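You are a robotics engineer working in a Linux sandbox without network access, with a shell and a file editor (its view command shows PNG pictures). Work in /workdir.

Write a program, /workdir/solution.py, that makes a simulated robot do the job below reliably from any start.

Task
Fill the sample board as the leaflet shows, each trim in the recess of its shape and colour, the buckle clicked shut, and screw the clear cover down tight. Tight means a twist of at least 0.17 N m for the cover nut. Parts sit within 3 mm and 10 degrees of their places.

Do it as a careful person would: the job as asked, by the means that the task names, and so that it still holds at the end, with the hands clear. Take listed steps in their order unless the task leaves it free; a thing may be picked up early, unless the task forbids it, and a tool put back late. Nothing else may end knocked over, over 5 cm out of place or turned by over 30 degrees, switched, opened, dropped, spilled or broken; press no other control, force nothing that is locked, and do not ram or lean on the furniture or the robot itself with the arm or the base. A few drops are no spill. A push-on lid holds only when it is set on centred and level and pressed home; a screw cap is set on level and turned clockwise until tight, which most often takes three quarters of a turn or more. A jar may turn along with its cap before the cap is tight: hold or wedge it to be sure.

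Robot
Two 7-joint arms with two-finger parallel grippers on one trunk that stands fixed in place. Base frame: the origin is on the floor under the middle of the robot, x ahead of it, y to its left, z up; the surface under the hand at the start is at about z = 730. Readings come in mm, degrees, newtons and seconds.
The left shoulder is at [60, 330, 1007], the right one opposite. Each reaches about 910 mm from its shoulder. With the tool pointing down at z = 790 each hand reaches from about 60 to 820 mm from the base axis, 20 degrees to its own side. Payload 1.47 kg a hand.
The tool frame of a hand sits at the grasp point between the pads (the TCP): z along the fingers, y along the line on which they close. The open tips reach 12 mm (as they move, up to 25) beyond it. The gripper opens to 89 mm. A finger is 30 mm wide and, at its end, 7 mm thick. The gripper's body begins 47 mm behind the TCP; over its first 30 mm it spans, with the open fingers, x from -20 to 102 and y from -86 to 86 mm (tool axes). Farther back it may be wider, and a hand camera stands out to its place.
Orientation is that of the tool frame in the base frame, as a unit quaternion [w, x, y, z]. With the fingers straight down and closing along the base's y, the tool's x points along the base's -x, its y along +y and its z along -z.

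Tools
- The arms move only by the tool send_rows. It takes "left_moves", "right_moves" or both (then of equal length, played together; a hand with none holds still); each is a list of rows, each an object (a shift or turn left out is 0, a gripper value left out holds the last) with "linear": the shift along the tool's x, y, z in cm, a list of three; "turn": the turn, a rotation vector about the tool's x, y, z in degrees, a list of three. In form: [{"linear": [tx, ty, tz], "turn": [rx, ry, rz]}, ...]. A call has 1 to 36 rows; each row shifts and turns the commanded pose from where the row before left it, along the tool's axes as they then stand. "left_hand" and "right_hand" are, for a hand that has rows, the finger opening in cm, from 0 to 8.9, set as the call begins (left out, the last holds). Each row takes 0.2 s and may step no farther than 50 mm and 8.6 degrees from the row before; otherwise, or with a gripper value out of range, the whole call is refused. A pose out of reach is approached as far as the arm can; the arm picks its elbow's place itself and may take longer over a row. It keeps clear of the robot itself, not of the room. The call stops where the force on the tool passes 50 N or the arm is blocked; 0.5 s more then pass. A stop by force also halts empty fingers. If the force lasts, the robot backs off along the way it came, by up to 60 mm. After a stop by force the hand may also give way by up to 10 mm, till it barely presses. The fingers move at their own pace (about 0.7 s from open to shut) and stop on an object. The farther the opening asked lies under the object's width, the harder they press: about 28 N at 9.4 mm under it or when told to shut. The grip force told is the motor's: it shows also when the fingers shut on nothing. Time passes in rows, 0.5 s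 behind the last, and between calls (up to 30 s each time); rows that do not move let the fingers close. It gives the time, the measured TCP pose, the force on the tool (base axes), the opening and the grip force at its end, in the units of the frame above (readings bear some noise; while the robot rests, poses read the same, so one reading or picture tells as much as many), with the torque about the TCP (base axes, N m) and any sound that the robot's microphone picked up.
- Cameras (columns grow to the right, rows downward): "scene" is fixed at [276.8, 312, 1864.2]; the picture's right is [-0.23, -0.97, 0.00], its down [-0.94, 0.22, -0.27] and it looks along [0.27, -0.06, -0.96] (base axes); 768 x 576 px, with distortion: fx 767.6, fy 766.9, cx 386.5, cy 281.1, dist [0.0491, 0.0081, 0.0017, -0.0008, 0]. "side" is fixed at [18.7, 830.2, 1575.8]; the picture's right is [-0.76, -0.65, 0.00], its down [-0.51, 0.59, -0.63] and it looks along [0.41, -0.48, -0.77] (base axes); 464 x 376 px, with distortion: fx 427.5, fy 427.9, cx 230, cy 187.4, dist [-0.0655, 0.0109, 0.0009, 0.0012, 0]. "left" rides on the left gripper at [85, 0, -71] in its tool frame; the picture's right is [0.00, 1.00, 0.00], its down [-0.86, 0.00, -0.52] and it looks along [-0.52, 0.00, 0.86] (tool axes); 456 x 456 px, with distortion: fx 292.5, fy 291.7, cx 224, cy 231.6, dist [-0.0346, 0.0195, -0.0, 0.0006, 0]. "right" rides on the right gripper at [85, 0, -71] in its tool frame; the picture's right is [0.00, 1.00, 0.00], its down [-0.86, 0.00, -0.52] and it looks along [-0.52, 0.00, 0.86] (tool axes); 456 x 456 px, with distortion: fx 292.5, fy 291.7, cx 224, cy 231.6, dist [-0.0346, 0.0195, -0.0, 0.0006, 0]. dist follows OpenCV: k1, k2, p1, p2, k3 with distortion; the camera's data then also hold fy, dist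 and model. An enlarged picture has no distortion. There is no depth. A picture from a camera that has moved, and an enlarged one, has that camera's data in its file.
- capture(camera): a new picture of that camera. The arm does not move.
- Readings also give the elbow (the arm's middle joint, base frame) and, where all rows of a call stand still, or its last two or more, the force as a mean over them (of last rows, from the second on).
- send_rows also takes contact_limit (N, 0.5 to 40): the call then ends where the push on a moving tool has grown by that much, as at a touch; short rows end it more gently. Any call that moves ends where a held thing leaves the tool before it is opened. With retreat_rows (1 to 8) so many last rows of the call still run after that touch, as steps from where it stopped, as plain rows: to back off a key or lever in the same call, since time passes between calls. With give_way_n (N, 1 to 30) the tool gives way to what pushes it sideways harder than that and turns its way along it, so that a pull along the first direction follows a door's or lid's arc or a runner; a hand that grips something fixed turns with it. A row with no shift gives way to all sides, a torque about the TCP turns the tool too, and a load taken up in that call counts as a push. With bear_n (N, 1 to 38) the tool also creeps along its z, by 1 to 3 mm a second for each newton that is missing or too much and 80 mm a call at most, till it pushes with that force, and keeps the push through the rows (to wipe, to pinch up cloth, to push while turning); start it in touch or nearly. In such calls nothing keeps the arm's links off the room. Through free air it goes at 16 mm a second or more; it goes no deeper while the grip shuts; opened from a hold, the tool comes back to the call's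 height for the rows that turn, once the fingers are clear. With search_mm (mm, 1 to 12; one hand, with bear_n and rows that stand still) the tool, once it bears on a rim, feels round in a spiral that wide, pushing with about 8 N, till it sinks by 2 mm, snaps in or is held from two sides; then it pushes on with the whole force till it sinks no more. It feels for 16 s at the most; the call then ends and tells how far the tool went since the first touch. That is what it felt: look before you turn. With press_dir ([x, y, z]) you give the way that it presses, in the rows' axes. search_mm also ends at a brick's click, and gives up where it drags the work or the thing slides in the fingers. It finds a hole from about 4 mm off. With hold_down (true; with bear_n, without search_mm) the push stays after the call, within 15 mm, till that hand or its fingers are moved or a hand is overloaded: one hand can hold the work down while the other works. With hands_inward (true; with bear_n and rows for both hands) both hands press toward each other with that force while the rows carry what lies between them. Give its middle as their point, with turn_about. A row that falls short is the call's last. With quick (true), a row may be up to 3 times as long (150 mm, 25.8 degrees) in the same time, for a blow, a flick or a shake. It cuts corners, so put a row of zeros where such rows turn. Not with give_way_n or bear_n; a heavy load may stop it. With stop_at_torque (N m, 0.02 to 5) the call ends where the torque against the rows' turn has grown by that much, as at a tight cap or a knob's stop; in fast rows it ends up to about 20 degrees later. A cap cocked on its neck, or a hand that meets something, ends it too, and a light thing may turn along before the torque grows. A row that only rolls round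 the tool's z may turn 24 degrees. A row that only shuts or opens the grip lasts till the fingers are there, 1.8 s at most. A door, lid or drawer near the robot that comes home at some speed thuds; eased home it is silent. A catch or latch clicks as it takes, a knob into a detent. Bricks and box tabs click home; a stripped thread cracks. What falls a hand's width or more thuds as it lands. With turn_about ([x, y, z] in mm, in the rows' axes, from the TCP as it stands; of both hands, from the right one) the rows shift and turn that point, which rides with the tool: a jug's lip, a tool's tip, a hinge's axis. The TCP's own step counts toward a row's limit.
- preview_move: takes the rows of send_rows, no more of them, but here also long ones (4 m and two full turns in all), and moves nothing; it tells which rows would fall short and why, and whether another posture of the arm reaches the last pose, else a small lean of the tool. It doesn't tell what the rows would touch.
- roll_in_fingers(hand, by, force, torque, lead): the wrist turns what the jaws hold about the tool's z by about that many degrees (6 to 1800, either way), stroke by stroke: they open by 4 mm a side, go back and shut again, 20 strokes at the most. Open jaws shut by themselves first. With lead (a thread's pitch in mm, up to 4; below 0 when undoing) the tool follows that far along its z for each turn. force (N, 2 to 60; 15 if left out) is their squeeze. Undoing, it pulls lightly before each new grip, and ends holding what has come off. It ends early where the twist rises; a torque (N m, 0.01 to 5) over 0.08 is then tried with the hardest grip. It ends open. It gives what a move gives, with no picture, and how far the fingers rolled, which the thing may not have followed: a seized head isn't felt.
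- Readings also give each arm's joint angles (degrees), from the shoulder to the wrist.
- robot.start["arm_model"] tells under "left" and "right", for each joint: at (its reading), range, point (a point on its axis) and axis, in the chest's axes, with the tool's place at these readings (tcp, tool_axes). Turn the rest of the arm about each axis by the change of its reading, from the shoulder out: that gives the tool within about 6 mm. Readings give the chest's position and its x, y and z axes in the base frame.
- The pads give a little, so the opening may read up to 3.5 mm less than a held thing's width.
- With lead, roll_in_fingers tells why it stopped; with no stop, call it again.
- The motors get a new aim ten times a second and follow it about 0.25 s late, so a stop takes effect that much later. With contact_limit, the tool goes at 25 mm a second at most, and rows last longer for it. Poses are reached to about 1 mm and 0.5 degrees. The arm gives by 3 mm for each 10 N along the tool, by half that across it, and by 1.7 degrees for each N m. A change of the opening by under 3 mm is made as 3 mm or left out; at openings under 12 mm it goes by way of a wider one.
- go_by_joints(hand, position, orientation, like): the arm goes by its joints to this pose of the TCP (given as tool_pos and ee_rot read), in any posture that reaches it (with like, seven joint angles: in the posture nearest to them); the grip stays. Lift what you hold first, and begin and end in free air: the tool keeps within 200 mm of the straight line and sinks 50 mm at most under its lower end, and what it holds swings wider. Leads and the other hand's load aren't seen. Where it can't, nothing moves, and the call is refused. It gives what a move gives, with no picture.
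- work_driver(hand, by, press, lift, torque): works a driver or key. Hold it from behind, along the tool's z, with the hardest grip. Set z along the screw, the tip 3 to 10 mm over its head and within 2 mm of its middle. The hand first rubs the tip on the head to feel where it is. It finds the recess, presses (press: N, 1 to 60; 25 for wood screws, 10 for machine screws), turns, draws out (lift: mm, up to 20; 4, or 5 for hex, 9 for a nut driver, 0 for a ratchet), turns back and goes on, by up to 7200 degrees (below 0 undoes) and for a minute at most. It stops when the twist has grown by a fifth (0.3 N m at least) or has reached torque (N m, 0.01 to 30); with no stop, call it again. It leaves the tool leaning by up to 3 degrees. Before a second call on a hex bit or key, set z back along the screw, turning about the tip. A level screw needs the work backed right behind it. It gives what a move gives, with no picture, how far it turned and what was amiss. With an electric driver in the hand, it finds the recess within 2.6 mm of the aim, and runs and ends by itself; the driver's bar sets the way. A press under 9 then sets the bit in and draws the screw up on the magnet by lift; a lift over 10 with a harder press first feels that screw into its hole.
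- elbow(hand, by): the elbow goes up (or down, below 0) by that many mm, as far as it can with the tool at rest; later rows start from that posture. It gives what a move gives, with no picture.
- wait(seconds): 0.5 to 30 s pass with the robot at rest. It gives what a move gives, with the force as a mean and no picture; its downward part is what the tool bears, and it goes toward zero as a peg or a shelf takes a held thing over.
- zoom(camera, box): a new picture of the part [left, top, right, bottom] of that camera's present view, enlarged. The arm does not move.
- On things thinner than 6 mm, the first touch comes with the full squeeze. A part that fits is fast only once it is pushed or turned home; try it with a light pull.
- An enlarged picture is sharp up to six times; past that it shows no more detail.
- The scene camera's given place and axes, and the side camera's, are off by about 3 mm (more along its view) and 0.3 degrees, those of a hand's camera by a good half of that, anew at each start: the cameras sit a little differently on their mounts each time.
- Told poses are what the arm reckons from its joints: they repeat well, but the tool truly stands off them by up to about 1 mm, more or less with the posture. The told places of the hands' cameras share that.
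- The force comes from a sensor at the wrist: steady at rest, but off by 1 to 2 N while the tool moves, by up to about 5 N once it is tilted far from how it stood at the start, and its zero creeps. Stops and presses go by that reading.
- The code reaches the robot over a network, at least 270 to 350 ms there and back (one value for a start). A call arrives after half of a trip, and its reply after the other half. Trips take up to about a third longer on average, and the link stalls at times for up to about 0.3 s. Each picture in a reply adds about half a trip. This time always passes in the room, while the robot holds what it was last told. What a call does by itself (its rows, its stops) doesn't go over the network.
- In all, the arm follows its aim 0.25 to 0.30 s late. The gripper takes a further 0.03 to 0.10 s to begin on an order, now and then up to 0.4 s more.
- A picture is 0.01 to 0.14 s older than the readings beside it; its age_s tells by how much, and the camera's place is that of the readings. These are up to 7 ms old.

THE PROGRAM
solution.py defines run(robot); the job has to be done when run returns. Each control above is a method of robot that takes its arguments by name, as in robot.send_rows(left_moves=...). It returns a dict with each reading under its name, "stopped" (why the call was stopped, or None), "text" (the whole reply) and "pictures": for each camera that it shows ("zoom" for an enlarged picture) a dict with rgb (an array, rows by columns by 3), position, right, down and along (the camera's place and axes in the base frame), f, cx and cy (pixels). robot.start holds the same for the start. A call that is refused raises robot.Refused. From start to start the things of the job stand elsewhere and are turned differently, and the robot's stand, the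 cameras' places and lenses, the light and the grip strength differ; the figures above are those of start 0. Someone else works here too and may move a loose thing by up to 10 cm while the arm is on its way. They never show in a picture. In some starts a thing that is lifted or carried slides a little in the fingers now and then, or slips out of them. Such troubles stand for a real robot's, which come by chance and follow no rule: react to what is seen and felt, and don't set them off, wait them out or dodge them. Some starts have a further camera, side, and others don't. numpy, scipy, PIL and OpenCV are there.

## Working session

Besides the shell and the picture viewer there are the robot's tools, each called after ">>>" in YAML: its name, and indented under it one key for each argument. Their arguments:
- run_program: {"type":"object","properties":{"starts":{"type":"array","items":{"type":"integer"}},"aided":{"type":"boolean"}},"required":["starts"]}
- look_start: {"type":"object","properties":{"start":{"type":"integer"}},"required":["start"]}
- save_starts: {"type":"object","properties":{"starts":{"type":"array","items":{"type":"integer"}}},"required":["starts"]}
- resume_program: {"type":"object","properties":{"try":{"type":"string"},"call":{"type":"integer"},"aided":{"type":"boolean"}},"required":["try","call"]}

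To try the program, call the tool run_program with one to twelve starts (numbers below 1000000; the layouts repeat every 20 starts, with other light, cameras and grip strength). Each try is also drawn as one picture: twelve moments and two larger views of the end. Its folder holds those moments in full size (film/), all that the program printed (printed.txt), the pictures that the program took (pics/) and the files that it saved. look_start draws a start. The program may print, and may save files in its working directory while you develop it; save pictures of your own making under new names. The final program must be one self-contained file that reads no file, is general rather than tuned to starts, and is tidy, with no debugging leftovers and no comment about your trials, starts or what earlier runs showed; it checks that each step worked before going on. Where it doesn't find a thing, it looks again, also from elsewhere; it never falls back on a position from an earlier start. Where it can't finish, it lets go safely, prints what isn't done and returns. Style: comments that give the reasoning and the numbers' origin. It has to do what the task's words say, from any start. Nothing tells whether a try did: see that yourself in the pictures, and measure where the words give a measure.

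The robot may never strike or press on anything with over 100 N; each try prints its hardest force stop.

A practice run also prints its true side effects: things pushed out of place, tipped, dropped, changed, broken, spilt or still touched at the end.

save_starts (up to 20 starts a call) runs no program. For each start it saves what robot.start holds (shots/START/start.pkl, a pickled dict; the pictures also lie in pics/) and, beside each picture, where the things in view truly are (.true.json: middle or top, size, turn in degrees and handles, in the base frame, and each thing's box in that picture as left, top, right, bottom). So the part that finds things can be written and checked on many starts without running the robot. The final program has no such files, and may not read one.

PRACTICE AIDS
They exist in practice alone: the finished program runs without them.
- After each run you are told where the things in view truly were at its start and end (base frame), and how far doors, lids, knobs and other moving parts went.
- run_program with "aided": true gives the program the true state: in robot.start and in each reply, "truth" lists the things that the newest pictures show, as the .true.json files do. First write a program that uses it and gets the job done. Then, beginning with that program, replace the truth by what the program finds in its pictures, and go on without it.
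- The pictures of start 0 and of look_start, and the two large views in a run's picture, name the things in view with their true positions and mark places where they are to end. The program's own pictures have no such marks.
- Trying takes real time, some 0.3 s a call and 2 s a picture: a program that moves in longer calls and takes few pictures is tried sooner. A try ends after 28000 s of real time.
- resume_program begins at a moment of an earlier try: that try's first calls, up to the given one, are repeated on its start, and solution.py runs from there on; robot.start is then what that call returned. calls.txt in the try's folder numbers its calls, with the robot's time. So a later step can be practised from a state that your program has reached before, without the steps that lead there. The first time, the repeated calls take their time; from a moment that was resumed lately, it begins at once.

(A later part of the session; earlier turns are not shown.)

```bash
cd /workdir && cat src/g_job.py | sed -n 1,520p
```

```text
# ---------------------------------------------------------------- the job

TRIES = 12          # setbacks after which a thing is given up
TIGHT = 0.19        # N m: the 0.17 that is asked, and 0.02 for the sensor's noise
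NUT_GRIP = 6 + tip_reach(NUT.width)     # the TCP over a nut's foot, with the tips on its knurl
NUT_GAP = 32        # the open jaws pass round a nut with 5 mm to spare
NUT_NEAR = 24       # and pause 1 mm from it: meeting or leaving it at speed, they jolt the board


def is_over_seat(shape, off):
    """The task allows 3 mm and 10 degrees; a third of that is kept for errors of measurement."""
    return norm(off[:2, 3]) < 2 and abs(wrap(yaw_of(off), 180 if shape.round else 360)) < 6


def sits_home(shape, off):
    """Whether a trim is down in its recess.  On the rim, one side at least lies 3 mm too high."""
    highest = apply(off, shape.points * (1, 1, 0))[:, 2].max()
    return is_over_seat(shape, off) and highest < RECESS_DEPTH / 2 and tilt_of(off) < 6


def fit_in_recess(views, shape, seat):
    """A trim's pose in its recess or on the rim.  Glints on its bevels may mislead a first fit."""
    def fits_from(offsets, reach):
        return [refine(views, shape, shift(*offset) @ seat, freedom, reach, edges=proud_edges)
                for offset in offsets]

    freedom = (3, 3, 2, 6, 6, 0 if shape.round else 6)
    fits = fits_from([(0, 0, 0), (0, 0, 2)], 1.5)
    if best_of(fits).support < 0.65:
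        fits += fits_from(arc(1, 0, 315, step=45), 1.0)
    return best_of(fits)


class Job(Handler):
    """The leaflet's steps.  Each one checks its own result and raises Setback if it is wanting."""

    def __init__(self, robot):
        super().__init__(robot)
        bench = self.bench
        self.troubles = (Setback, robot.Refused)
        # For each thing, its step and what has to be done before it.
        self.steps = {trim: (self.seat_trim, []) for trim in bench.trims}
        self.steps[bench.plug] = self.shut_buckle, [bench.socket]
        self.steps[bench.cover] = self.lay_cover, bench.trims + [bench.plug]
        self.steps.update({nut: (self.fasten, [bench.cover]) for nut in bench.nuts})

    def next_thing(self):
        for thing, (_, before) in self.steps.items():
            if not thing.done and thing.setbacks < TRIES and all(other.done for other in before):
                return thing
        return None

    def work(self):
        upset = True        # what is known of the bench cannot be trusted
        while thing := self.next_thing():
            step, _ = self.steps[thing]
            try:
                if not self.ready:
                    self.get_ready()
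                if upset or thing.pose is None:
                    self.empty_hands()
                    self.survey(thing)
                if thing.setbacks and self.bench.in_gap(thing) and not self.gap_widened:
                    self.widen_gap(thing)
                    self.survey(thing)
                step(thing)
                thing.done, upset = True, False
            except self.troubles as trouble:
                print(f"Setback with the {thing.name}: {trouble}.")
                thing.setbacks, upset = thing.setbacks + 1, True

    def finish(self):
        for tidy_up in (self.empty_hands, self.stand_back):
            with suppress(*self.troubles):
                tidy_up()
        undone = ", ".join(thing.name for thing in self.steps if not thing.done)
        print(f"Not done: {undone}." if undone else "The board is filled and its cover is tight.")

    # ---- the trims

    def is_seated(self, trim, tool=None):
        """Look closely at a trim in its recess or on it, from over the tool that has let it go."""
        arm, bench = self.fitter, self.bench
        trim.pose = bench.board @ trim.seat
        tool, gap = (arm.over(trim.pose, 30), 60) if tool is None else (tool, None)
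        views = self.two_views(arm, tool, trim.middle, 60, gap, leaving=True)
        bench.track_board(views)
        seat = bench.board @ trim.seat
        fit = fit_in_recess(views, trim.shape, seat)
        if fit.support < 0.58:      # an empty recess has under half of its trim's edges
            self.locate(arm, trim, views)
            return False
        trim.pose = cross_hole(views, fit.pose) if trim.shape is TOGGLE else fit.pose
        trim.placed = trim.done = sits_home(trim.shape, inv(seat) @ trim.pose)
        return trim.done

    def bring_over(self, seat):
        """Hold a thing over its place and measure both from there, so that errors cancel."""
        arm = self.fitter
        self.travel(arm, shift(z=18) @ arm.bringing(self.bench.board @ seat))
        view = arm.look(apply(self.bench.board @ seat, (0, 0, RECESS_DEPTH)), 70)
        self.bench.track_board([view], arm.hold.thing.shape.at(arm.carried()))
        arm.see_hold()

    def slide_off_rim(self, trim):
        """Move a trim that hangs on the rim toward its low side; True if it then sits."""
        arm, off = self.fitter, inv(self.bench.board @ trim.seat) @ trim.pose
        if not (is_over_seat(trim.shape, off) and tilt_of(off) > 2):
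            return False
        # 1.3 mm is one and a half times the recess's play.
        downhill = shift(*1.3 * trim.pose[:2, 2] / norm(trim.pose[:2, 2]))
        for grasp in Planner(self.bench, *self.arms).with_room(trim, square_grasps(trim)):
            if arm.reaches(grasp.tool):
                self.seize(arm, trim, grasp)
                arm.rise(1.2)       # the tips may bear 4 N on the board and would drag it along
                arm.move(downhill @ arm.aim @ turn(z=wrap(yaw_of(off), 180)), pace=0.5)
                arm.release()
                return self.is_seated(trim, arm.aim)
        return False

    def seat_trim(self, trim):
        arm, bench = self.fitter, self.bench
        self.uncover()
        if apart(trim.pose, bench.board @ trim.seat) < 3 and self.is_seated(trim):
            return
        for _ in range(3):
            trim.seat = self.fetch(trim, trim.seat)
            self.bring_over(trim.seat)
            # The rim stops it 3 mm up; finger tips that hold it low stop it on the way down.
            tips = inv(arm.hold.pose)[2, 3] - tip_reach(arm.gap)
            slack = np.clip(RECESS_DEPTH - tips / 2, 1.5, 2.4)
            arm.ease_in(bench.board @ trim.seat, 0.6, slack)
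            arm.release()
            if self.is_seated(trim, arm.aim) or any(self.slide_off_rim(trim) for _ in range(2)):
                return
        raise Setback("it does not go into its recess")

    def check_trims(self):
        """Later work may have disturbed a trim: look over them all, and closer where in doubt."""
        views, doubtful = self.measure_board(), []
        for trim in self.bench.trims:
            fit = fit_in_recess(views, trim.shape, trim.pose)
            if fit.support < 0.55 or not sits_home(trim.shape, inv(trim.pose) @ fit.pose):
                doubtful.append(trim)
        for trim in doubtful:
            trim.placed = trim.done = False
            self.seat_trim(trim)
        if doubtful:
            self.measure_board()

    # ---- the buckle

    def plug_offset(self):
        """Measure how far the plug's middle stands from the socket's."""
        arm, socket, plug = self.fitter, self.bench.socket, self.bench.plug
        buckle = socket.pose @ shift(15, 0, 5)
        tool = arm.over(buckle, 25, arm.wrist)
        views = self.two_views(arm, tool, buckle[:3, 3], 60, gap=70, leaving=True)
        self.bench.track_board(views)
        found = fit_in_recess(views, SOCKET, socket.pose)
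        views = [view.without([apply(found.pose, SOCKET.points)], 0.3) for view in views]
        guesses = (found.pose @ shift(out) @ PLUG_HOME for out in range(0, 32, 2))
        fit = best_of(refine(views, PLUG, guess, (3, 1, 0.3, 0, 0, 3), 1.5, found.pose[:3, :3])
                      for guess in guesses)
        if min(found.support, fit.support) < 0.5:
            plug.lose()
        plug.pose = fit.pose
        return (inv(found.pose) @ fit.pose)[0, 3]

    def start_plug(self, plug):
        """Lay the plug before the mouth, where the board sets its height, and slide it in."""
        arm, bench = self.fitter, self.bench
        before = bench.socket.seat @ shift(SOCKET_HALF + PLUG_HALF + 3, 0, RECESS_DEPTH)
        self.fetch(plug, before)
        self.bring_over(before)
        arm.lower(bench.board @ before, above=12)
        arm.release()
        # The edges of the half-shut fingers come down 4 mm behind its head and push it
        # until the prongs start to bend, 2.5 mm from home.
        behind = bench.board @ before @ shift(PLUG_HALF + FINGER_HALF + 4, 0, 2.5 + tip_reach(14))
        tool, way = self.squarely(behind, (0, 180)), 4 + apart(before, plug.seat) - 2.5
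        self.travel(arm, shift(z=12) @ tool, 14)
        if not arm.move(tool, pace=4, contact_limit=4):
            raise Setback("the fingers met something behind the plug")
        arm.move(shift(*-way * behind[:3, 0]) @ tool, pace=3, contact_limit=3)
        plug.pose, plug.placed = bench.board @ plug.seat, True

    def shut_buckle(self, plug):
        """A push would slide the light board away, so the jaws squeeze the buckle end to end."""
        def spanning(gap):
            """The finger at the socket's tail stays in place as the gap shrinks."""
            tool = socket.pose @ shift(gap / 2 - SOCKET_HALF, 0, RECESS_DEPTH + 2 + tip_reach(gap))
            return self.squarely(tool, (90, -90))

        arm, socket = self.fitter, self.bench.socket
        if not plug.placed:
            self.start_plug(plug)
        length = self.plug_offset() + SOCKET_HALF + PLUG_HALF
        shut = PLUG_HOME[0, 3] + SOCKET_HALF + PLUG_HALF
        if length > WIDE_OPEN - 6:
            plug.placed = False
            raise Setback("it did not enter the socket")
        self.travel(arm, shift(z=20) @ spanning(length), length + 8)
        if not arm.move(spanning(length), pace=3, contact_limit=5):
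            raise Setback("the fingers met something beside the buckle")
        arm.sounds = ""
        for gap in np.arange(length, shut, -3):     # the gripper's smallest step
            arm.move(spanning(gap), gap=gap)
        arm.move(spanning(shut), gap=shut - SQUEEZE)
        arm.send([arm.aim] * 3)
        arm.grip(length + 8)
        # Unless they catch, the prongs push the plug out again by 1 to 2.5 mm.
        if self.plug_offset() > PLUG_HOME[0, 3] + (1.0 if "snap" in arm.sounds else 0.35):
            raise Setback("the buckle did not click")
        self.is_seated(socket)      # if the squeeze has lifted it, its own step comes up again

    # ---- the cover

    def measure_cover(self):
        cover = self.bench.cover
        views = list(self.wide_views(cover.pose, 160))
        fit = plainer(*(refine_around(views, COVER, cover.pose, 10, freedom, 3.0)
                        for freedom in ((9, 9, 9, 0, 0, 5), ANY_WAY)))
        if fit.support < 0.5:
            cover.lose()
        cover.pose = fit.pose

    def carry_cover(self, goal):
        """Bring the cover 20 mm over a pose or its half turn, which looks the same; gives which."""
        def swing(way):
            first, last = (arm.linkage.polar(pose @ grasp) for pose in way)
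            heading, _, _, roll = (last - first)[:4]
            return abs(heading + roll)

        arm, cover, width = self.fitter, self.bench.cover, KNOB.width
        self.measure_cover()
        # With the hand along the cover, its camera sees both long sides of the frame.
        grasp = shift(z=KNOB.free + tip_reach(width)) @ DOWN
        ways = [(cover.pose @ turn(z=first), goal @ turn(z=last))
                for first, last in itertools.product((0, 180), repeat=2)]
        ways = [way for way in ways if all(arm.reaches(pose @ grasp) for pose in way)]
        if not ways:
            raise Setback("the hand cannot get at the cover's knob")
        cover.pose, goal = min(ways, key=swing)
        self.take(arm, cover, Grasp(cover.pose @ grasp, width, width + 16, "square"))
        self.travel(arm, shift(z=20) @ arm.bringing(goal))
        return goal

    def uncover(self):
        """The cover goes back to where it came from while there is work under it."""
        bench, arm = self.bench, self.fitter
        for nut in bench.nuts:
            if nut.placed:
                self.unscrew(nut)
        if bench.cover_came_from is not None and bench.covered():
            arm.lower(self.carry_cover(bench.cover_came_from))
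            arm.release()

    def level_cover(self, seat):
        """Hold the cover level over its seat, even if it turns in the fingers; gives its goal."""
        arm, board = self.fitter, self.bench.board
        for _ in range(4):
            before = arm.hold.pose
            fit = refine([arm.see_hold()], BOARD, board, (3, 3, 0.3, 0, 0, 1))
            goal = (fit.pose if fit.support > 0.6 else board) @ seat
            if norm(rotation_of(inv(before) @ arm.hold.pose)) < 2:      # 5 mm at its ends
                return goal
            self.travel(arm, shift(z=20) @ arm.bringing(goal))
        raise Setback("it keeps turning in the fingers")

    def lay_cover(self, cover):
        arm, bench = self.fitter, self.bench
        if not bench.covered():
            bench.cover_came_from = cover.pose
        self.check_trims()
        seat = inv(bench.board) @ self.carry_cover(bench.board @ cover.seat)
        # The studs' chamfers catch the holes from 1.9 mm off, which a turn of 0.65 degrees uses up.
        nudges = [turn(z=spin) for spin in (0, 0.5, -0.5, 0, 1, -1)]
        nudges += [shift(*aside) for aside in arc(1.5, 0, 270, step=90)]
        for nudge in nudges:
            goal = self.level_cover(seat)
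            if arm.lower(goal @ nudge, above=STUD.height + 3) < 3:
                break
            arm.move(shift(z=20) @ arm.bringing(goal), pace=8)
        else:
            raise Setback("its holes do not find the studs")
        arm.release()
        self.measure_cover()
        # Hung on one stud, its middle would lie 6 mm too high and it would tilt by 2 degrees.
        off = inv(goal) @ cover.pose
        if norm(off[:2, 3]) > 4 or off[2, 3] > 3.5 or tilt_of(off) > 1.2:
            raise Setback("it does not lie on the posts")
        cover.placed = True

    def look_through_cover(self):
        """Work on the nuts may shake a trim out of its recess; its step then comes up again."""
        bench, knob = self.bench, KNOB.at(self.bench.cover.seat)
        pictures = {trim: [] for trim in bench.trims}
        for board in map(bench.board_in, self.wide_views(bench.board, 230)):
            for trim, views in pictures.items():
                view = self.fitter.look(trim.middle, trim.shape.radius + 15)
                view.pose = inv(board) @ view.pose
                views.append(view.without(knob, 4).unveiled())
        for trim, views in pictures.items():
            # Kept within the recess's play, a fit finds nine tenths of the edges that a free one
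            # finds; if the trim lies on the rim, two thirds at the most.
            play = (0.5, 0.5, 0.2, 0, 0, 0 if trim.shape.round else 1)
            guesses = (shift(*aside) @ trim.seat for aside in [(0, 0), *arc(0.7, 0, 270, step=90)])
            fit = best_of(refine(views, trim.shape, guess, play, 1.0, edges=proud_edges)
                          for guess in guesses)
            if fit.support < max(0.5, 0.78 * fit_in_recess(views, trim.shape, trim.seat).support):
                print(f"The {trim.name} has left its recess.")
                trim.placed = trim.done = False
                trim.setbacks += TRIES // 3     # the cover comes off for it twice at the most

    # ---- the nuts

    def set_on_stud(self, nut):
        arm, bench = self.fitter, self.bench
        seat = self.fetch(nut, nut.seat)
        stud = bench.board @ seat @ shift(z=-COVER_THICK)
        self.travel(arm, arm.bringing(stud @ shift(z=STUD.height + 22)))    # the stud still shows
        view = arm.look(apply(stud, STUD.middle), 20)
        fit = refine_around([view], STUD, stud, 4, (3, 3, 0.3, 0, 0, 0), 1.0)
        if fit.support < 0.45:
            raise Setback("its stud is not where it was")
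        arm.see_hold()
        if not arm.ease_in(fit.pose @ shift(z=THREAD_START), step=1.0, slack=3, above=8, push=6):
            raise Setback("it does not go over its stud")
        arm.rise(-3, pace=1, contact_limit=6)
        arm.release()
        nut.placed = True

    def free_rolls(self, nut):
        """The longest range of the wrist's roll over a nut in which the hand meets nothing."""
        def is_free(roll):
            hand = apply(self.fitter.over(nut.pose, NUT_GRIP, roll), hand_points(NUT_GAP))
            return self.bench.headroom(heights, hand) > 0

        heights, rolls = widen(self.bench.heights(nut), 5), range(335, 34, -10)
        ranges = [list(group) for free, group in itertools.groupby(rolls, is_free) if free]
        if max(map(len, ranges), default=0) < 13:   # tightening takes up to 120 degrees
            raise Setback(f"there is no room to turn the {nut.name}")
        return max(ranges, key=len)

    def reach_round(self, nut):
        """Bring the open jaws round a nut on its stud; gives a stroke's first and last roll."""
        arm = self.fitter
        first, *_, last = self.free_rolls(nut)
        around = arm.over(nut.pose, NUT_GRIP, np.clip(arm.wrist, last, first))
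        if apart(arm.aim, around) > 10 or abs(wrap(yaw_of(arm.aim) - yaw_of(around))) > 10:
            self.travel(arm, shift(z=20) @ around, NUT_GAP)
        if not arm.move(around, pace=4, gap=NUT_GAP, contact_limit=5):
            raise Setback(f"the fingers met something beside the {nut.name}")
        return first, last

    def grip_nut(self, nut, first, last):
        """Wind the open hand back to a stroke's first roll, measure the nut and grip its axis.

        Gives the twist that the mere grip puts on it.
        """
        arm, views = self.fitter, []
        for stop in (first + 70 * np.sign(last - first), first):
            arm.roll(arm.wrist - stop)
            views.append(arm.look(nut.middle, 22))
        guesses = (shift(*nut.pose[:3, 3] + (0, 0, z)) for z in (0, -2, 2, 4))
        fit = best_of(refine(views, NUT, guess, (3, 3, 3, 0, 0, 0)) for guess in guesses)
        if fit.support < 0.5:
            nut.lose()
        nut.pose = fit.pose
        arm.move(arm.over(nut.pose, NUT_GRIP, first))
        at_rest = arm.moment[2]
        arm.grip(NUT_NEAR)
        arm.grip(NUT.width - SQUEEZE)
        return arm.moment[2] - at_rest

    def turn_nut(self, angle, pace, torque, beyond=0):
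        """Turn the gripped nut until the twist has risen by a torque, then so many degrees beyond.

        Lets go, and tells whether the twist did rise.
        """
        arm = self.fitter
        stopped = not arm.roll(angle, pace, stop_at_torque=float(torque))
        resisted = stopped and "torque" in arm.stopped
        if resisted and beyond:
            arm.roll(beyond, 4, stop_at_torque=0.3)
        arm.grip(NUT_NEAR)
        arm.grip(NUT_GAP)
        return resisted

    def over_cover(self, nut):
        """How high a nut stands over the cover."""
        return (nut.pose - self.bench.board @ nut.seat)[2, 3]

    def screw_down(self, nut):
        first, last = self.reach_round(nut)
        # From the thread's start it is six turns down to the cover; ten are allowed for.
        for stroke in range(10 * 360 // (first - last)):
            self.grip_nut(nut, first, last)
            if self.over_cover(nut) > 4:
                self.fitter.rise(-1.2)      # the arm's give makes this 4 N, for the thread to take
            # Running free, it takes under 0.04 N m.
            if not self.turn_nut(first - last, 20, 0.08):
                continue
            if self.over_cover(nut) > 2.5:
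                print(f"The {nut.name} binds too early; turning it back.")
                self.grip_nut(nut, last, first)
                self.turn_nut(last + 70 - first, 20, 0.3)
                continue
            # A fresh grip, each time on another part of the knurl, and a slow turn tell whether it
            # bears the twist that is asked.  Within 40 degrees more the pads ride over one of the
            # knurl's twelve corners, near 0.25 N m; to slip on farther would only shake the trims.
            preload = self.grip_nut(nut, first - 10 * (stroke % 3), last)
            if self.turn_nut(60, 3, np.clip(TIGHT - preload, 0.05, 0.22), beyond=40):
                return
        raise Setback("it does not come tight")

    def fasten(self, nut):
        if not nut.placed:
            self.set_on_stud(nut)
        self.screw_down(nut)
        if all(other.done for other in self.bench.nuts if other is not nut):
            self.look_through_cover()

    def unscrew(self, nut):
        """Turn a nut back until a light pull no longer lifts the board, and put it aside."""
        first, last = self.reach_round(nut)
        nut.done = False
        for _ in range(10 * 360 // (first - last)):
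            self.grip_nut(nut, last, first)
            free = self.over_cover(nut) > 4.5 and self.fitter.weigh() < 2
            self.turn_nut(last - first, 20, 0.5)
            if free and (carry := next(Planner(self.bench, *self.arms).aside(nut), None)):
                self.take(carry.arm, nut, carry.grasp)
                self.put_aside(carry.arm, carry.goal)
                return
        raise Setback(f"the {nut.name} does not come off")


def run(robot):
    job = Job(robot)
    try:
        job.work()
    finally:
        job.finish()
```

```bash
cd /workdir && cat src/b_vision.py; cat src/c_finding.py | sed -n 1,380p
```

```text
# ---------------------------------------------------------------- pictures

class View:
    """An undistorted picture and the pose of its camera (x right, y down, z ahead)."""

    def __init__(self, rgb, pose, focal, centre, table=None):
        self.rgb, self.pose, self.focal, self.centre = rgb, pose, focal, np.array(centre, float)
        self.table = table_tone(rgb, otherwise=table)
        self.size = np.array(rgb.shape[1::-1])
        self.blind = np.zeros(rgb.shape[:2], bool)      # where the robot hides the room
        self.slabs = []     # outline and height of what may hide low things behind it

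    def project(self, points):
        seen = (np.asarray(points, float) - self.pose[:3, 3]) @ self.pose[:3, :3]
        return self.centre + self.focal * seen[..., :2] / np.maximum(seen[..., 2:], 5.0)

    def on_plane(self, pixels, z):
        """Where the rays through some pixels meet a level plane."""
        flat = (np.asarray(pixels, float) - self.centre) / self.focal
        rays = flat @ self.pose[:3, :2].T + self.pose[:3, 2]
        return self.pose[:3, 3] + rays * (z - self.pose[2, 3]) / np.minimum(rays[..., 2:], -1e-3)

    def pixel_size(self, points):
        """How many mm a pixel covers at some points."""
        return (np.asarray(points, float) - self.pose[:3, 3]) @ self.pose[:3, 2] / self.focal

    def shows(self, points):
        pixels = np.rint(self.project(points)).astype(int)
        within = ((pixels >= 2) & (pixels < self.size - 2)).all(-1)
        pixels = np.clip(pixels, 0, self.size - 1)
        return within & ~self.blind[pixels[..., 1], pixels[..., 0]]

    def shows_past_slabs(self, points):
        shown, pixels = self.shows(points), self.project(points)
        for outline, top in self.slabs:
            beside = depth_inside(outline, self.on_plane(pixels, top)) < 0
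            shown &= beside | (points[:, 2] > top - 2)
        return shown

    def without(self, solids, margin=1.5):
        """The same picture, blind to convex solids and a margin round them."""
        other = copy(self)
        other.smooth, other.blind = self.smooth, self.blind.copy()
        for solid in solids:
            pixels = grown(self.project(solid), margin / max(self.pixel_size(solid[0]), 0.02))
            fill(other.blind.view(np.uint8), pixels)
        return other

    def unveiled(self):
        """The same picture less most of a pane's haze, which is all that its darkest spots show."""
        other, (x, y) = copy(self), self.size // 4
        middle = np.where(self.blind[..., None], 255, self.smooth)[y:-y, x:-x]
        haze = np.float32(0.85 * np.percentile(middle, 3, axis=(0, 1)))
        other.smooth = np.maximum(self.smooth - haze, 0)
        return other

    @cached_property
    def smooth(self):
        return cv2.GaussianBlur(self.rgb.astype(np.float32), (0, 0), 0.9)


def fill(image, pixels, value=1):
    """Paint the convex hull of some points, to a sixteenth of a pixel."""
    corners = np.rint(np.clip(hull(pixels), -2e4, 2e4) * 16).astype(np.int32)
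    cv2.fillConvexPoly(image, corners, value, shift=4)


def sample(image, pixels, how=cv2.INTER_LINEAR, border=cv2.BORDER_REPLICATE):
    return cv2.remap(image, pixels.astype(np.float32), None, how, borderMode=border)


def disc(radius):
    return cv2.getStructuringElement(cv2.MORPH_ELLIPSE, (2 * int(round(radius)) + 1,) * 2)


def vertex(before, peak, after):
    """Where a parabola through three samples peaks, from the middle one."""
    return np.clip((before - after) / np.minimum(2 * (before - 2 * peak + after), -1e-9), -1, 1)


def along_loop(loop, pixels, step):
    """Evenly spread points of a closed line, and its normals there in the picture."""
    sides = np.roll(pixels, -1, 0) - pixels
    lengths = norm(sides, axis=1) + 1e-9
    ends = np.cumsum(lengths)
    stations = np.arange(step / 2, ends[-1], step)
    side = np.searchsorted(ends, stations)
    share = (1 - (ends[side] - stations) / lengths[side])[:, None]
    points = loop[side] * (1 - share) + np.roll(loop, -1, 0)[side] * share
    return points, (sides[:, ::-1] * (1, -1) / lengths[:, None])[side]


def joined(edges):
    return tuple(np.vstack(column) for column in zip(*edges))


def visible_edges(view, shape, pose, spacing=None):
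    """Points of a shape's outline and marks as a camera sees them, with their normals."""
    step = (spacing or min(shape.radius / 20, 2.5)) / max(view.pixel_size(pose[:3, 3]), 0.02)
    outlines = []
    for solid in shape.solids:
        pixels = view.project(apply(pose, solid))
        order = hull_order(pixels)
        outlines.append((solid[order], pixels[order]))
    found = []
    for loop, pixels in outlines:
        points, normals = along_loop(loop, pixels, step)
        beyond = view.project(apply(pose, points)) + normals
        outer = np.ones(len(points), bool)
        for _, other in outlines:
            outer &= depth_inside(other, beyond) < 0
        found.append((points[outer], normals[outer]))
    eye = apply(inv(pose), view.pose[:3, 3])
    found += [along_loop(mark, view.project(apply(pose, mark)), step) for mark in shape.marks
              if (eye[2] if mark[0, 2] > 0 else -eye[2]) > 0.3 * norm(eye)]
    return joined(found)


def proud_edges(view, shape, pose):
    """The edges of a trim that show when its foot is in a recess."""
    points, normals = visible_edges(view, shape, pose)
    proud = points[:, 2] > RECESS_DEPTH - 0.5
    return points[proud], normals[proud]


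def recess_edges(view, _, board, rims=RIMS):
    """What bounds the recesses' floors: the rim on the camera's side, the wall's foot opposite."""
    eye, found = apply(inv(board), view.pose[:3, 3]), []
    for rim in rims:
        points, outward = along_loop(rim, rim[:, :2], 1.5)
        points[((eye - points)[:, :2] * outward).sum(1) < 0, 2] -= RECESS_DEPTH
        ahead = points + at_height(outward[:, ::-1] * (-0.1, 0.1), 0)
        sides = view.project(apply(board, ahead)) - view.project(apply(board, points))
        found.append((points, sides[:, ::-1] * (1, -1) / (norm(sides, axis=1)[:, None] + 1e-9)))
    return joined(found)


def nearest_edges(view, pixels, normals, reach):
    """How far along each normal the likeliest edge lies (pixels), and how plain it is (0 to 1)."""
    half = int(np.ceil(1.6 * reach)) + 2
    offsets = np.arange(-half, half + 0.1, 0.5)
    lines = pixels[:, None] + offsets[:, None] * normals[:, None]
    sideways = (normals[:, ::-1] * (1, -1))[:, None]
    colours = sum(sample(view.smooth, lines + k * sideways) for k in (-1.5, 0, 1.5)) / 3
    slope = norm(colours[:, 2:] - colours[:, :-2], axis=2)
    # Contrast is taken against the brightness, so that edges in shadow count as well.
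    # Grain stays under 0.02; from 0.12 on an edge is plain and only nearness decides.
    contrast = (slope / (norm(colours[:, 1:-1], axis=2) + 25))[:, 1:-1]
    peak = (slope[:, 1:-1] >= slope[:, :-2]) & (slope[:, 1:-1] > slope[:, 2:]) & (contrast > 0.02)
    merit = peak * np.minimum(contrast, 0.12) * np.exp(-0.5 * (offsets[2:-2] / reach) ** 2)
    best, rows = merit.argmax(1), np.arange(len(pixels))
    fine = vertex(slope[rows, best], slope[rows, best + 1], slope[rows, best + 2])
    return offsets[best + 2] + fine / 2, np.minimum((peak * contrast)[rows, best] / 0.06, 1)


# The support is the share of a shape's edges that are found.  Shade and like colours hide
# some, so a right fit has 0.6 to 0.9 of them; a wrong one finds up to about half by chance.
Fit = namedtuple("Fit", "pose support")

# How far a fit may move a thing along and about x, y and z, as standard deviations.
ON_FLOOR = (10, 10, 0, 0, 0, 20)
ANY_WAY = (10, 10, 10, 15, 15, 20)


def refine(views, shape, pose, freedom=ON_FLOOR, reach=2.0, axes=np.eye(3), edges=visible_edges):
    """Move a shape until its edges lie on those in the pictures, looking ever nearer."""
    spread = np.maximum(np.r_[freedom[:3], np.radians(freedom[3:])], 1e-6)
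    moved, support = np.zeros(6), 0.0
    for near in np.geomspace(reach, 0.25, 7):
        slopes, misses, slack, plain = [], [], [], []
        middle = apply(pose, shape.middle)
        for view in views:
            points, normals = edges(view, shape, pose)
            points = apply(pose, points)
            shown = view.shows_past_slabs(points)
            if shown.sum() < 8:
                continue
            points, normals = points[shown], normals[shown]
            pixels, size = view.project(points), view.pixel_size(points)
            offsets, strengths = nearest_edges(view, pixels, normals, max(near / size.mean(), 1.2))
            outward = (normals * (pixels - view.centre)).sum(1) / view.focal
            across = np.c_[normals, -outward] @ view.pose[:3, :3].T
            slopes.append(np.c_[across @ axes, np.cross(points - middle, across) @ axes])
            misses.append(offsets * size)
            slack.append(np.maximum(0.25, 0.9 * size))
            plain.append(strengths)
        if not slopes:
            return Fit(pose, 0.0)
        slopes, misses, slack, plain = map(np.concatenate, (slopes, misses, slack, plain))
        step = np.zeros(6)
        for _ in range(4):
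            # Neighbouring points err alike: all together count as 20 readings.
            weights = 20 * plain / len(plain) / (slack / 2.5) ** 2
            astray = 2 * (misses - slopes @ step) / np.maximum(near, slack)
            weights = weights / (1 + astray ** 2)
            step = np.linalg.solve((slopes.T * weights) @ slopes + np.diag(spread ** -2.0),
                                   (slopes.T * weights) @ misses - moved / spread ** 2)
        moved += step
        pose = (shift(*(middle + axes @ step[:3])) @ turn(*np.degrees(axes @ step[3:]))
                @ shift(*-middle) @ pose)
        support = np.mean(plain / (1 + ((misses - slopes @ step) / slack) ** 4))
    return Fit(pose, support)


def best_of(fits):
    return max(fits, key=lambda fit: fit.support, default=Fit(None, 0.0))


def plainer(plain, odd):
    """The fit with fewer liberties, unless the other is clearly better."""
    return odd if odd.support > plain.support + 0.06 else plain


def scan(views, shape, pose, spread, rises=(0,), edges=visible_edges):
    """Shift a shape to where its edges meet most contrast: sideways, and toward the last camera."""
    sight = views[-1].pose[:3, 3] - apply(pose, shape.middle)
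    steps = np.linspace(-spread, spread, 9)
    offsets = (box(steps, steps, (0,))[:, None] + np.outer(rises, sight / sight[2])).reshape(-1, 3)
    scores = np.zeros(len(offsets))
    for view in views:
        points, normals = edges(view, shape, pose)
        shown = np.flatnonzero(view.shows(apply(pose, points)))
        shown = shown[::len(shown) // 100 + 1]
        if len(shown):
            points = apply(pose, points[shown])
            pixels = view.project(points + offsets[:, None])
            across = normals[shown] * np.maximum(spread / 5 / view.pixel_size(points), 1)[:, None]
            one, other = sample(view.smooth, pixels + across), sample(view.smooth, pixels - across)
            scores += np.minimum(abs(one - other).sum(2) / ((one + other).sum(2) + 80), 0.1).mean(1)
    return Fit(shift(*offsets[scores.argmax()]) @ pose, scores.max())


def refine_around(views, shape, pose, spread, freedom, reach, edges=visible_edges):
    """Edges lock on only from near by, so the fit is also begun where a scan suggests."""
    return best_of(refine(views, shape, start, freedom, reach, edges=edges)
                   for start in (pose, scan(views, shape, pose, spread, edges=edges).pose))


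# ---------------------------------------------------------------- finding things

# Each paint's log red/green, log green and log blue/green, read off the things' faces.  The
# table's values are subtracted, which takes out the camera's exposure and colour cast.
PAINTS = {"table": (0, -0.1, 0), "wood": (0.5, -0.3, -0.25), "board": (0.3, 0.2, 0.02),
          "white": (0.2, 0.47, 0.17), "black": (0.18, -0.95, 0.18), "red": (1.38, -1.0, 0.12),
          "yellow": (0.43, 0, -1.05), "green": (-0.45, -0.3, -0.39), "blue": (-0.3, -0.5, 0.68),
          "purple": (0.45, -0.8, 0.7), "pink": (0.66, -0.25, 0.27), "orange": (0.81, -0.4, -0.58)}


def tones(rgb):
    logs = np.log(rgb.astype(np.float32) + 4)
    return logs - logs[..., 1:2] * np.float32((1, 0, 1))


def table_tone(rgb, otherwise=None):
    """The table is the one large thing that is mildly green."""
    found = tones(cv2.resize(rgb, (120, 120), interpolation=cv2.INTER_AREA)).reshape(-1, 3)
    greenish = abs(-(found[:, 0] + found[:, 2]) / 2 - 0.22) < 0.11
    if otherwise is None or greenish.mean() > 0.2:
        return np.median(found[greenish], 0)
    return otherwise


CHART_HEIGHT = 10.0     # overviews are laid flat at the height of most things' tops


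def along_sight(view, pose, point, rise):
    """A pose moved toward the camera until a point of it lies so much higher."""
    sight = view.pose[:3, 3] - point
    return shift(*sight * rise / sight[2]) @ pose


class Chart:
    """A grid over the table, with columns along x and rows along y."""

    def __init__(self, middle, half, step=1.0):
        half = np.ceil(np.broadcast_to(half, 2) / step).astype(int)
        self.low, self.step = middle - half * step, step
        self.places = self.low + step * np.dstack(np.meshgrid(*map(np.arange, 2 * half + 1)))

    def cells(self, points):
        return (np.asarray(points)[..., :2] - self.low) / self.step

    def blank(self):
        return np.zeros(self.places.shape[:2], np.float32)

    def points(self, z):
        return np.dstack([self.places, self.blank() + z])

    def draw(self, solids):
        image = self.blank()
        for solid in solids:
            fill(image, self.cells(solid))
        return image

    def relief(self, solids):
        """How high solids stand over each cell."""
        image = self.blank()
        for solid in sorted(solids, key=lambda solid: solid[:, 2].max()):
            fill(image, self.cells(solid), solid[:, 2].max())
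        return image

    def read(self, image, points):
        cells = np.clip(np.rint(self.cells(points)), 0, np.array(image.shape[::-1]) - 1).astype(int)
        return image[cells[..., 1], cells[..., 0]]

    def paints(self, view, z):
        """Where a picture shows each paint, were all at height z, and where it shows anything."""
        points = self.points(z)
        found = tones(sample(view.smooth, view.project(points))) - view.table
        # Shade changes the brightness far more than the hue, so brightness counts a quarter.
        weights, known = np.float32((1, 1 / 16, 1)), np.float32(list(PAINTS.values()))
        nearest = (found @ (known * weights).T - known ** 2 @ weights / 2).argmax(2)
        seen = view.shows(points)
        return {name: seen & (nearest == k) for k, name in enumerate(PAINTS)}, seen


def widen(image, radius):
    """Grow what is high in an image, or shrink it by a negative radius."""
    work = cv2.dilate if radius > 0 else cv2.erode
    return work(image.astype(np.float32), disc(abs(radius)))


def distance_to(mask):
    return cv2.distanceTransform(np.uint8(~mask), cv2.DIST_L2, 3)


def large_areas(mask):
    """The outlines of a mask's areas of more than 50 square cm, with thin bridges cut."""
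    outlines, _ = cv2.findContours(np.uint8(widen(widen(mask, -3), 3)), cv2.RETR_EXTERNAL,
                                   cv2.CHAIN_APPROX_SIMPLE)
    return [outline for outline in outlines if cv2.contourArea(outline) > 5000]


def balanced(inner, outer):
    """A stencil that gives 1 where the inner part is wholly covered and the outer not at all."""
    return inner / inner.sum() - outer / outer.sum()


def correlate(image, stencil):
    return cv2.matchTemplate(np.float32(image), stencil, cv2.TM_CCORR)


def lay_stencil(chart, mask, inner, outer, yaws):
    """Where on the table a large flat thing fits best.  The stencil comes in 1 mm cells."""
    def coarse(image):
        return cv2.blur(image.astype(np.float32), (3, 3))[::3, ::3]

    evidence, stencil, half, found = coarse(mask), 9 * balanced(inner, outer), len(inner) // 2, []
    for yaw in yaws:
        rotation = cv2.getRotationMatrix2D((half, half), -yaw, 1)
        turned = cv2.warpAffine(stencil, rotation, inner.shape)
        _, score, _, corner = cv2.minMaxLoc(correlate(evidence, coarse(turned)))
        found.append(Fit(level(*chart.low + 3 * np.array(corner) + half, 0, yaw), score))
    return best_of(found)


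def find_board(view, chart, paints):
    """A pale slab with its pattern of recesses."""
    stencil = Chart(0, 195)
    slab, recesses = stencil.draw(BOARD.solids), stencil.draw(RIMS)
    rough = lay_stencil(chart, paints["board"] | paints["white"], slab - recesses,
                        widen(slab, 10) - slab + recesses, range(0, 360, 3))
    # A fixed camera's told place is off along its view, so the slab may seem to float or sink.
    fit = plainer(*(refine([view], BOARD, rough.pose, (10, 10, z, 0, 0, 20), 5.0) for z in (0, 4)))
    pose = along_sight(view, fit.pose, fit.pose[:3, 3], -fit.pose[2, 3])
    return pose if rough.support > 0.5 and fit.support > 0.5 else None


def find_rack(view, chart, paints):
    """A wooden slab.  Its rails show as light stripes with shade on either side."""
    def stripes(pose):
        def light(aside, z):
            points = apply(pose, box(range(-100, 101, 2), RAILS + aside, (z,)))
            return np.percentile(sample(view.smooth, view.project(points)[None]).sum(2), 75)
        return 2 * light(0, RAIL_TOP) - light(-11, RACK_TOP) - light(11, RACK_TOP)

    slab = Chart(0, 160).draw(RACK.solids)
    rough = lay_stencil(chart, paints["wood"], slab, widen(slab, 10) - slab, range(0, 180, 3))
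    pose = refine([view], RACK, rough.pose, ON_FLOOR, 5.0).pose
    return max(pose, pose @ turn(z=180), key=stripes) if rough.support > 0.45 else None


def find_cover(view, chart, paints, over_board):
    """A thin dark frame round a dark knob."""
    stencil = Chart(0, 195)
    pane = stencil.draw(COVER.solids)
    dark = widen(pane, 1) - widen(pane, -5) + stencil.draw(KNOB.solids)
    rough = lay_stencil(chart, widen(paints["black"], 3), dark, widen(dark, 12) - widen(dark, 6),
                        range(0, 180, 2))
    middle = apply(rough.pose, (0, 0, CHART_HEIGHT))
    top = COVER_THICK + (POST_TOP if over_board(middle) else 0)
    pose = shift(z=CHART_HEIGHT - COVER_THICK) @ rough.pose
    pose = along_sight(view, pose, middle, top - CHART_HEIGHT)
    fit = plainer(*(refine([view], COVER, pose, freedom, 5.0) for freedom in (ON_FLOOR, ANY_WAY)))
    return fit.pose if rough.support > 0.3 and fit.support > 0.4 else None


def match_outline(view, shape, colour, middle, radius, floor, taken=()):
    """Likely poses near a place: the thing's colour just inside its outline and not outside."""
    z = floor + shape.height / 2
    stencil = Chart(middle, 1.4 * shape.radius + 5)
    chart = Chart(middle, 1.4 * shape.radius + 5 + radius)
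    paints, seen = chart.paints(view, z)
    evidence, found = paints[colour] - seen / 2, []
    rim = len(stencil.places) // 2
    barred = chart.draw(taken)[rim:-rim, rim:-rim]
    for rest in shape.rests:
        fits = []
        for yaw in range(0, 360, 360 if shape.round and rest != 90 else 10):
            pose = shape.resting(*middle, floor, yaw, rest)
            body = stencil.draw(view.on_plane(view.project(apply(pose, solid)), z)
                                for solid in shape.solids)
            bands = balanced(body - widen(body, -3), widen(body, 3) - body)
            scores = correlate(evidence, bands)
            if not seen.all():
                # What is hidden counts little against a pose, as long as some of the colour shows.
                scores *= correlate(paints[colour], np.maximum(bands, 0)) > 0.2
                scores /= 0.75 * correlate(seen, abs(bands) / 2) + 0.25
            _, score, _, corner = cv2.minMaxLoc(scores - barred)
            fits.append(Fit(shift(*chart.low + corner - stencil.low) @ pose, score))
        peaks = [fit for k, fit in enumerate(fits)
                 if fit.support >= max(fits[k - 1].support, fits[(k + 1) % len(fits)].support)]
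        found += sorted(peaks, key=lambda fit: -fit.support)[:4]
    return found


def swung(shape, pose, *swing):
    """A thing's pose after a turn about its middle."""
    middle = apply(pose, shape.middle)
    return shift(*middle) @ turn(*swing) @ shift(*-middle) @ pose


def likeliest(fits):
    return [fit for fit in fits if fit.support > max(best_of(fits).support - 0.3, 0.25)]


def confirm(views, shape, rough, freedom, reach=2.0):
    """Refine a likely pose and rate it: edges count most, and overturned things are rare."""
    pose, support = refine(views, shape, rough.pose, freedom, reach)
    shown = max(view.shows_past_slabs(apply(pose, shape.points)).mean() for view in views)
    support *= min(2 * shown, 1)        # a few edges fit almost anything
    return Fit(pose, 0.75 * support + 0.25 * rough.support - 0.04 * (tilt_of(pose) > 45))


def grazing_planes(view, colour, middle, radius):
    """Planes through the camera that touch the patch of colour at a place, as normal and offset."""
    chart, eye = Chart(middle[:2], radius + 35, 0.5), view.pose[:3, 3]
    paints, _ = chart.paints(view, middle[2])
    mask = paints[colour]
    if colour == "black":
        # Aslant it may shine in any grey, as the board does; and the board's sides are black too.
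        pixels, (outline, top) = view.project(chart.points(middle[2])), view.slabs[0]
        foot, rim = (depth_inside(outline, view.on_plane(pixels, z)) for z in (0, top))
        grey = mask | paints["board"] | paints["white"]
        mask = np.where(rim > 1, mask, grey & (np.maximum(foot, rim) < -2))
    _, labels, _, centres = cv2.connectedComponentsWithStats(np.uint8(widen(widen(mask, -2), 2)))
    near = norm(centres - chart.cells(middle), axis=1) * chart.step < radius
    patch = chart.places[near[labels] & (labels > 0)]
    if len(patch) == 0:
        return np.zeros((0, 4))
    outward = arc(1, 0, 345, step=15)
    extents = (patch @ outward.T).max(0)
    normals = np.c_[outward, (extents - outward @ eye[:2]) / (eye[2] - middle[2])]
    return np.c_[normals, normals @ eye] / norm(normals, axis=1, keepdims=True)


def any_attitude(views, shape, colour, middle):
    """Likely poses of a thing that may lie any way: those in which it just fills its outlines."""
    middle = np.maximum(middle, (-np.inf, -np.inf, BOARD_TOP))
    planes = np.vstack([grazing_planes(view, colour, middle, shape.radius) for view in views])
    if len(planes) < 48:        # it takes two pictures, of 24 planes each
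        return []
    # A flat trim looks the same from both faces, so the upper one is taken for its top.
    turns = range(0, 360, 15)
    tilts, spins = (range(0, 181, 10), (0,)) if shape.round else (range(10, 90, 15), turns)
    attitudes = Rotation.from_euler("ZYZ", box(turns, tilts, spins), degrees=True).as_matrix()
    room = np.transpose([plane[3] - (plane[:3] @ attitudes @ shape.points.T).max(1)
                         for plane in planes])
    # Part of an outline may be hidden, so the planes that disagree count less and less.
    normals, agree = planes[:, :3], np.ones_like(room)
    for _ in range(6):
        weighted = normals.T * agree[:, None]
        places = np.linalg.solve(weighted @ normals, weighted @ room[..., None])[..., 0]
        agree = 1 / (1 + ((room - places @ normals.T) / 1.2) ** 2)
    return [Fit(shift(*places[k]) @ turn(*rotation_of(attitudes[k])), 0.5)
            for k in np.argsort(-agree.sum(1))[:30]]


def find_nearby(views, shape, colour, pose):
    """A thing's pose within 14 mm of a guess and 20 mm of its height: level, aslant or on edge."""
    def placed(rough, *swings):
        scans = (scan(views, shape, swung(shape, rough.pose, *swing), 3, range(-20, 21, 2))
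                 for swing in swings)
        return Fit(best_of(scans).pose, rough.support)

    middle, floor = apply(pose, shape.middle), apply(pose, shape.points)[:, 2].min()
    outlines = likeliest(match_outline(views[-1], shape, colour, middle[:2], 14, floor))
    outlines.append(Fit(pose, 0.5))
    likely = [placed(rough, *box((0,), (0,), (0, -3.3, 3.3))) for rough in outlines]
    fit = best_of(confirm(views, shape, rough, (3, 3, 3, 0, 0, 5), 1.0) for rough in likely)
    if fit.support < 0.8:
        fit = plainer(fit, best_of(confirm(views, shape, rough, ANY_WAY) for rough in likely))
    if fit.support < 0.65:
        aslant = [placed(rough, tilt) for rough in outlines for tilt in arc(18, 0, 300, step=60)]
        odd = best_of(confirm(views, shape, rough, ANY_WAY, 3.0)
                      for rough in aslant + any_attitude(views, shape, colour, middle))
        # The plane of a steep thing shows more plainly than its turn in that plane.
        spun = [confirm(views, shape, Fit(odd.pose @ turn(z=spin), 0.5), ANY_WAY, 3.0)
                for spin in range(0, 360, 15)]
        fit = plainer(fit, best_of(spun + [odd]))
    return fit


def fit_held_part(view, tool, pose, shape, gap):
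    """A part's pose in the jaws.  Unless it has slid, it is off only a little, along the pads."""
    def clear_of_the_pads(*seen):
        points, normals = visible_edges(*seen)
        clear = (abs(apply(inv(tool) @ pose, points))[:, :2] * (-1, 1) < (-15, gap / 2 - 1)).any(1)
        return points[clear], normals[clear]

    def fit_from(slides, swivels, freedom, reach):
        starts = (swung(shape, shift(*axes @ slide) @ pose, *swivel * axes[:, 1])
                  for slide, swivel in itertools.product(slides, swivels))
        freedom = (*freedom, 0 if shape.round else 3)
        return best_of(refine([view], shape, start, freedom, reach, axes, clear_of_the_pads)
                       for start in starts)

    axes = tool[:3, :3]
    fit = fit_from(box((0, -1, 1), (0,), (0,)), (0,), (3, 1, 0.05, 0.5, 0.3), 1.0)
    if fit.support < 0.72 or apart(fit.pose, pose) > 1:
        slides = box((0, -3, 3), (0,), (0, 3))
        slid = plainer(fit_from(slides, (0,), (3, 1, 3, 0.5, 0.3), 1.5),
                       fit_from(slides, (-15, -5, 5, 15), (3, 1, 3, 2, 5), 1.5))
        fit = slid if apart(fit.pose, pose) > 1.5 else plainer(fit, slid)
    return fit


def fit_held_cover(view, tool, pose):
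    """The cover's pose in the jaws.  Its round knob may sink, tip and roll between the pads."""
    def in_sight(cover):
        return view.shows(apply(cover, visible_edges(view, COVER, cover)[0])).sum()

    def fit_from(sink, tip, roll):
        start = swung(KNOB, shift(*sink * axes[:, 2]) @ pose, *axes @ (0, tip, roll))
        found, support = refine([view], COVER, start, (1, 0.3, 1, 0.3, 1, 1), 1.5, axes)
        # One side of the frame alone fits many poses, so those that hide the other count less.
        return Fit(found, support * min(1.25 * in_sight(found) / max(in_sight(pose), 1), 1))

    axes = tool[:3, :3]
    fit = fit_from(0, 0, 0)
    if fit.support < 0.65:
        starts = box((0, 3), range(-6, 7, 2), range(-18, 19))
        fit = plainer(fit, best_of(fit_from(*start) for start in starts))
    return fit


def patches(chart, mask):
    """Middle and radius of each patch from half a toggle's size to that of three large trims."""
    _, _, stats, _ = cv2.connectedComponentsWithStats(np.uint8(widen(widen(mask, -1), 1)))
    return [(chart.low + (left + width / 2, top + height / 2), max(width, height) / 2)
            for left, top, width, height, area in stats[1:]
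            if 80 < area < 5000 and max(width, height) < 130]


def cross_hole(views, pose):
    """An upright toggle's pose with y along its cord hole.

    The hole's two mouths are dark spots 44 degrees wide, from 8 to 14 mm up the barrel.
    """
    angles, darkness, weight = np.arange(360), 0, 0.05
    rings = np.stack([at_height(arc(7.5, 0, 359, step=1), z) for z in (6, 10.5, 11, 11.5, 12, 15)])
    for view in views:
        foot = refine([view], TOGGLE, pose, (1, 1, 0, 0, 0, 0), 0.7).pose[:3, 3]
        light = np.log(sample(view.smooth, view.project(rings + foot)).sum(2) + 12)
        facing = np.cos(np.radians(angles - bearing(view.pose[:3, 3] - foot)))
        facing = np.maximum(facing - 0.1, 0) * view.shows(rings[2] + foot)
        darkness = darkness + facing * (np.minimum(light[0], light[-1]) - light[1:-1].mean(0))
        weight = weight + facing
    darkness = darkness.reshape(2, -1).sum(0) / weight.reshape(2, -1).sum(0)
    off = abs(wrap(angles[:180, None] - angles[:180], 180))
    mouth = np.argmax(balanced(off <= 22, (off > 22) & (off <= 40)) @ darkness)
    return pose @ turn(z=mouth - 90 - yaw_of(pose))
```

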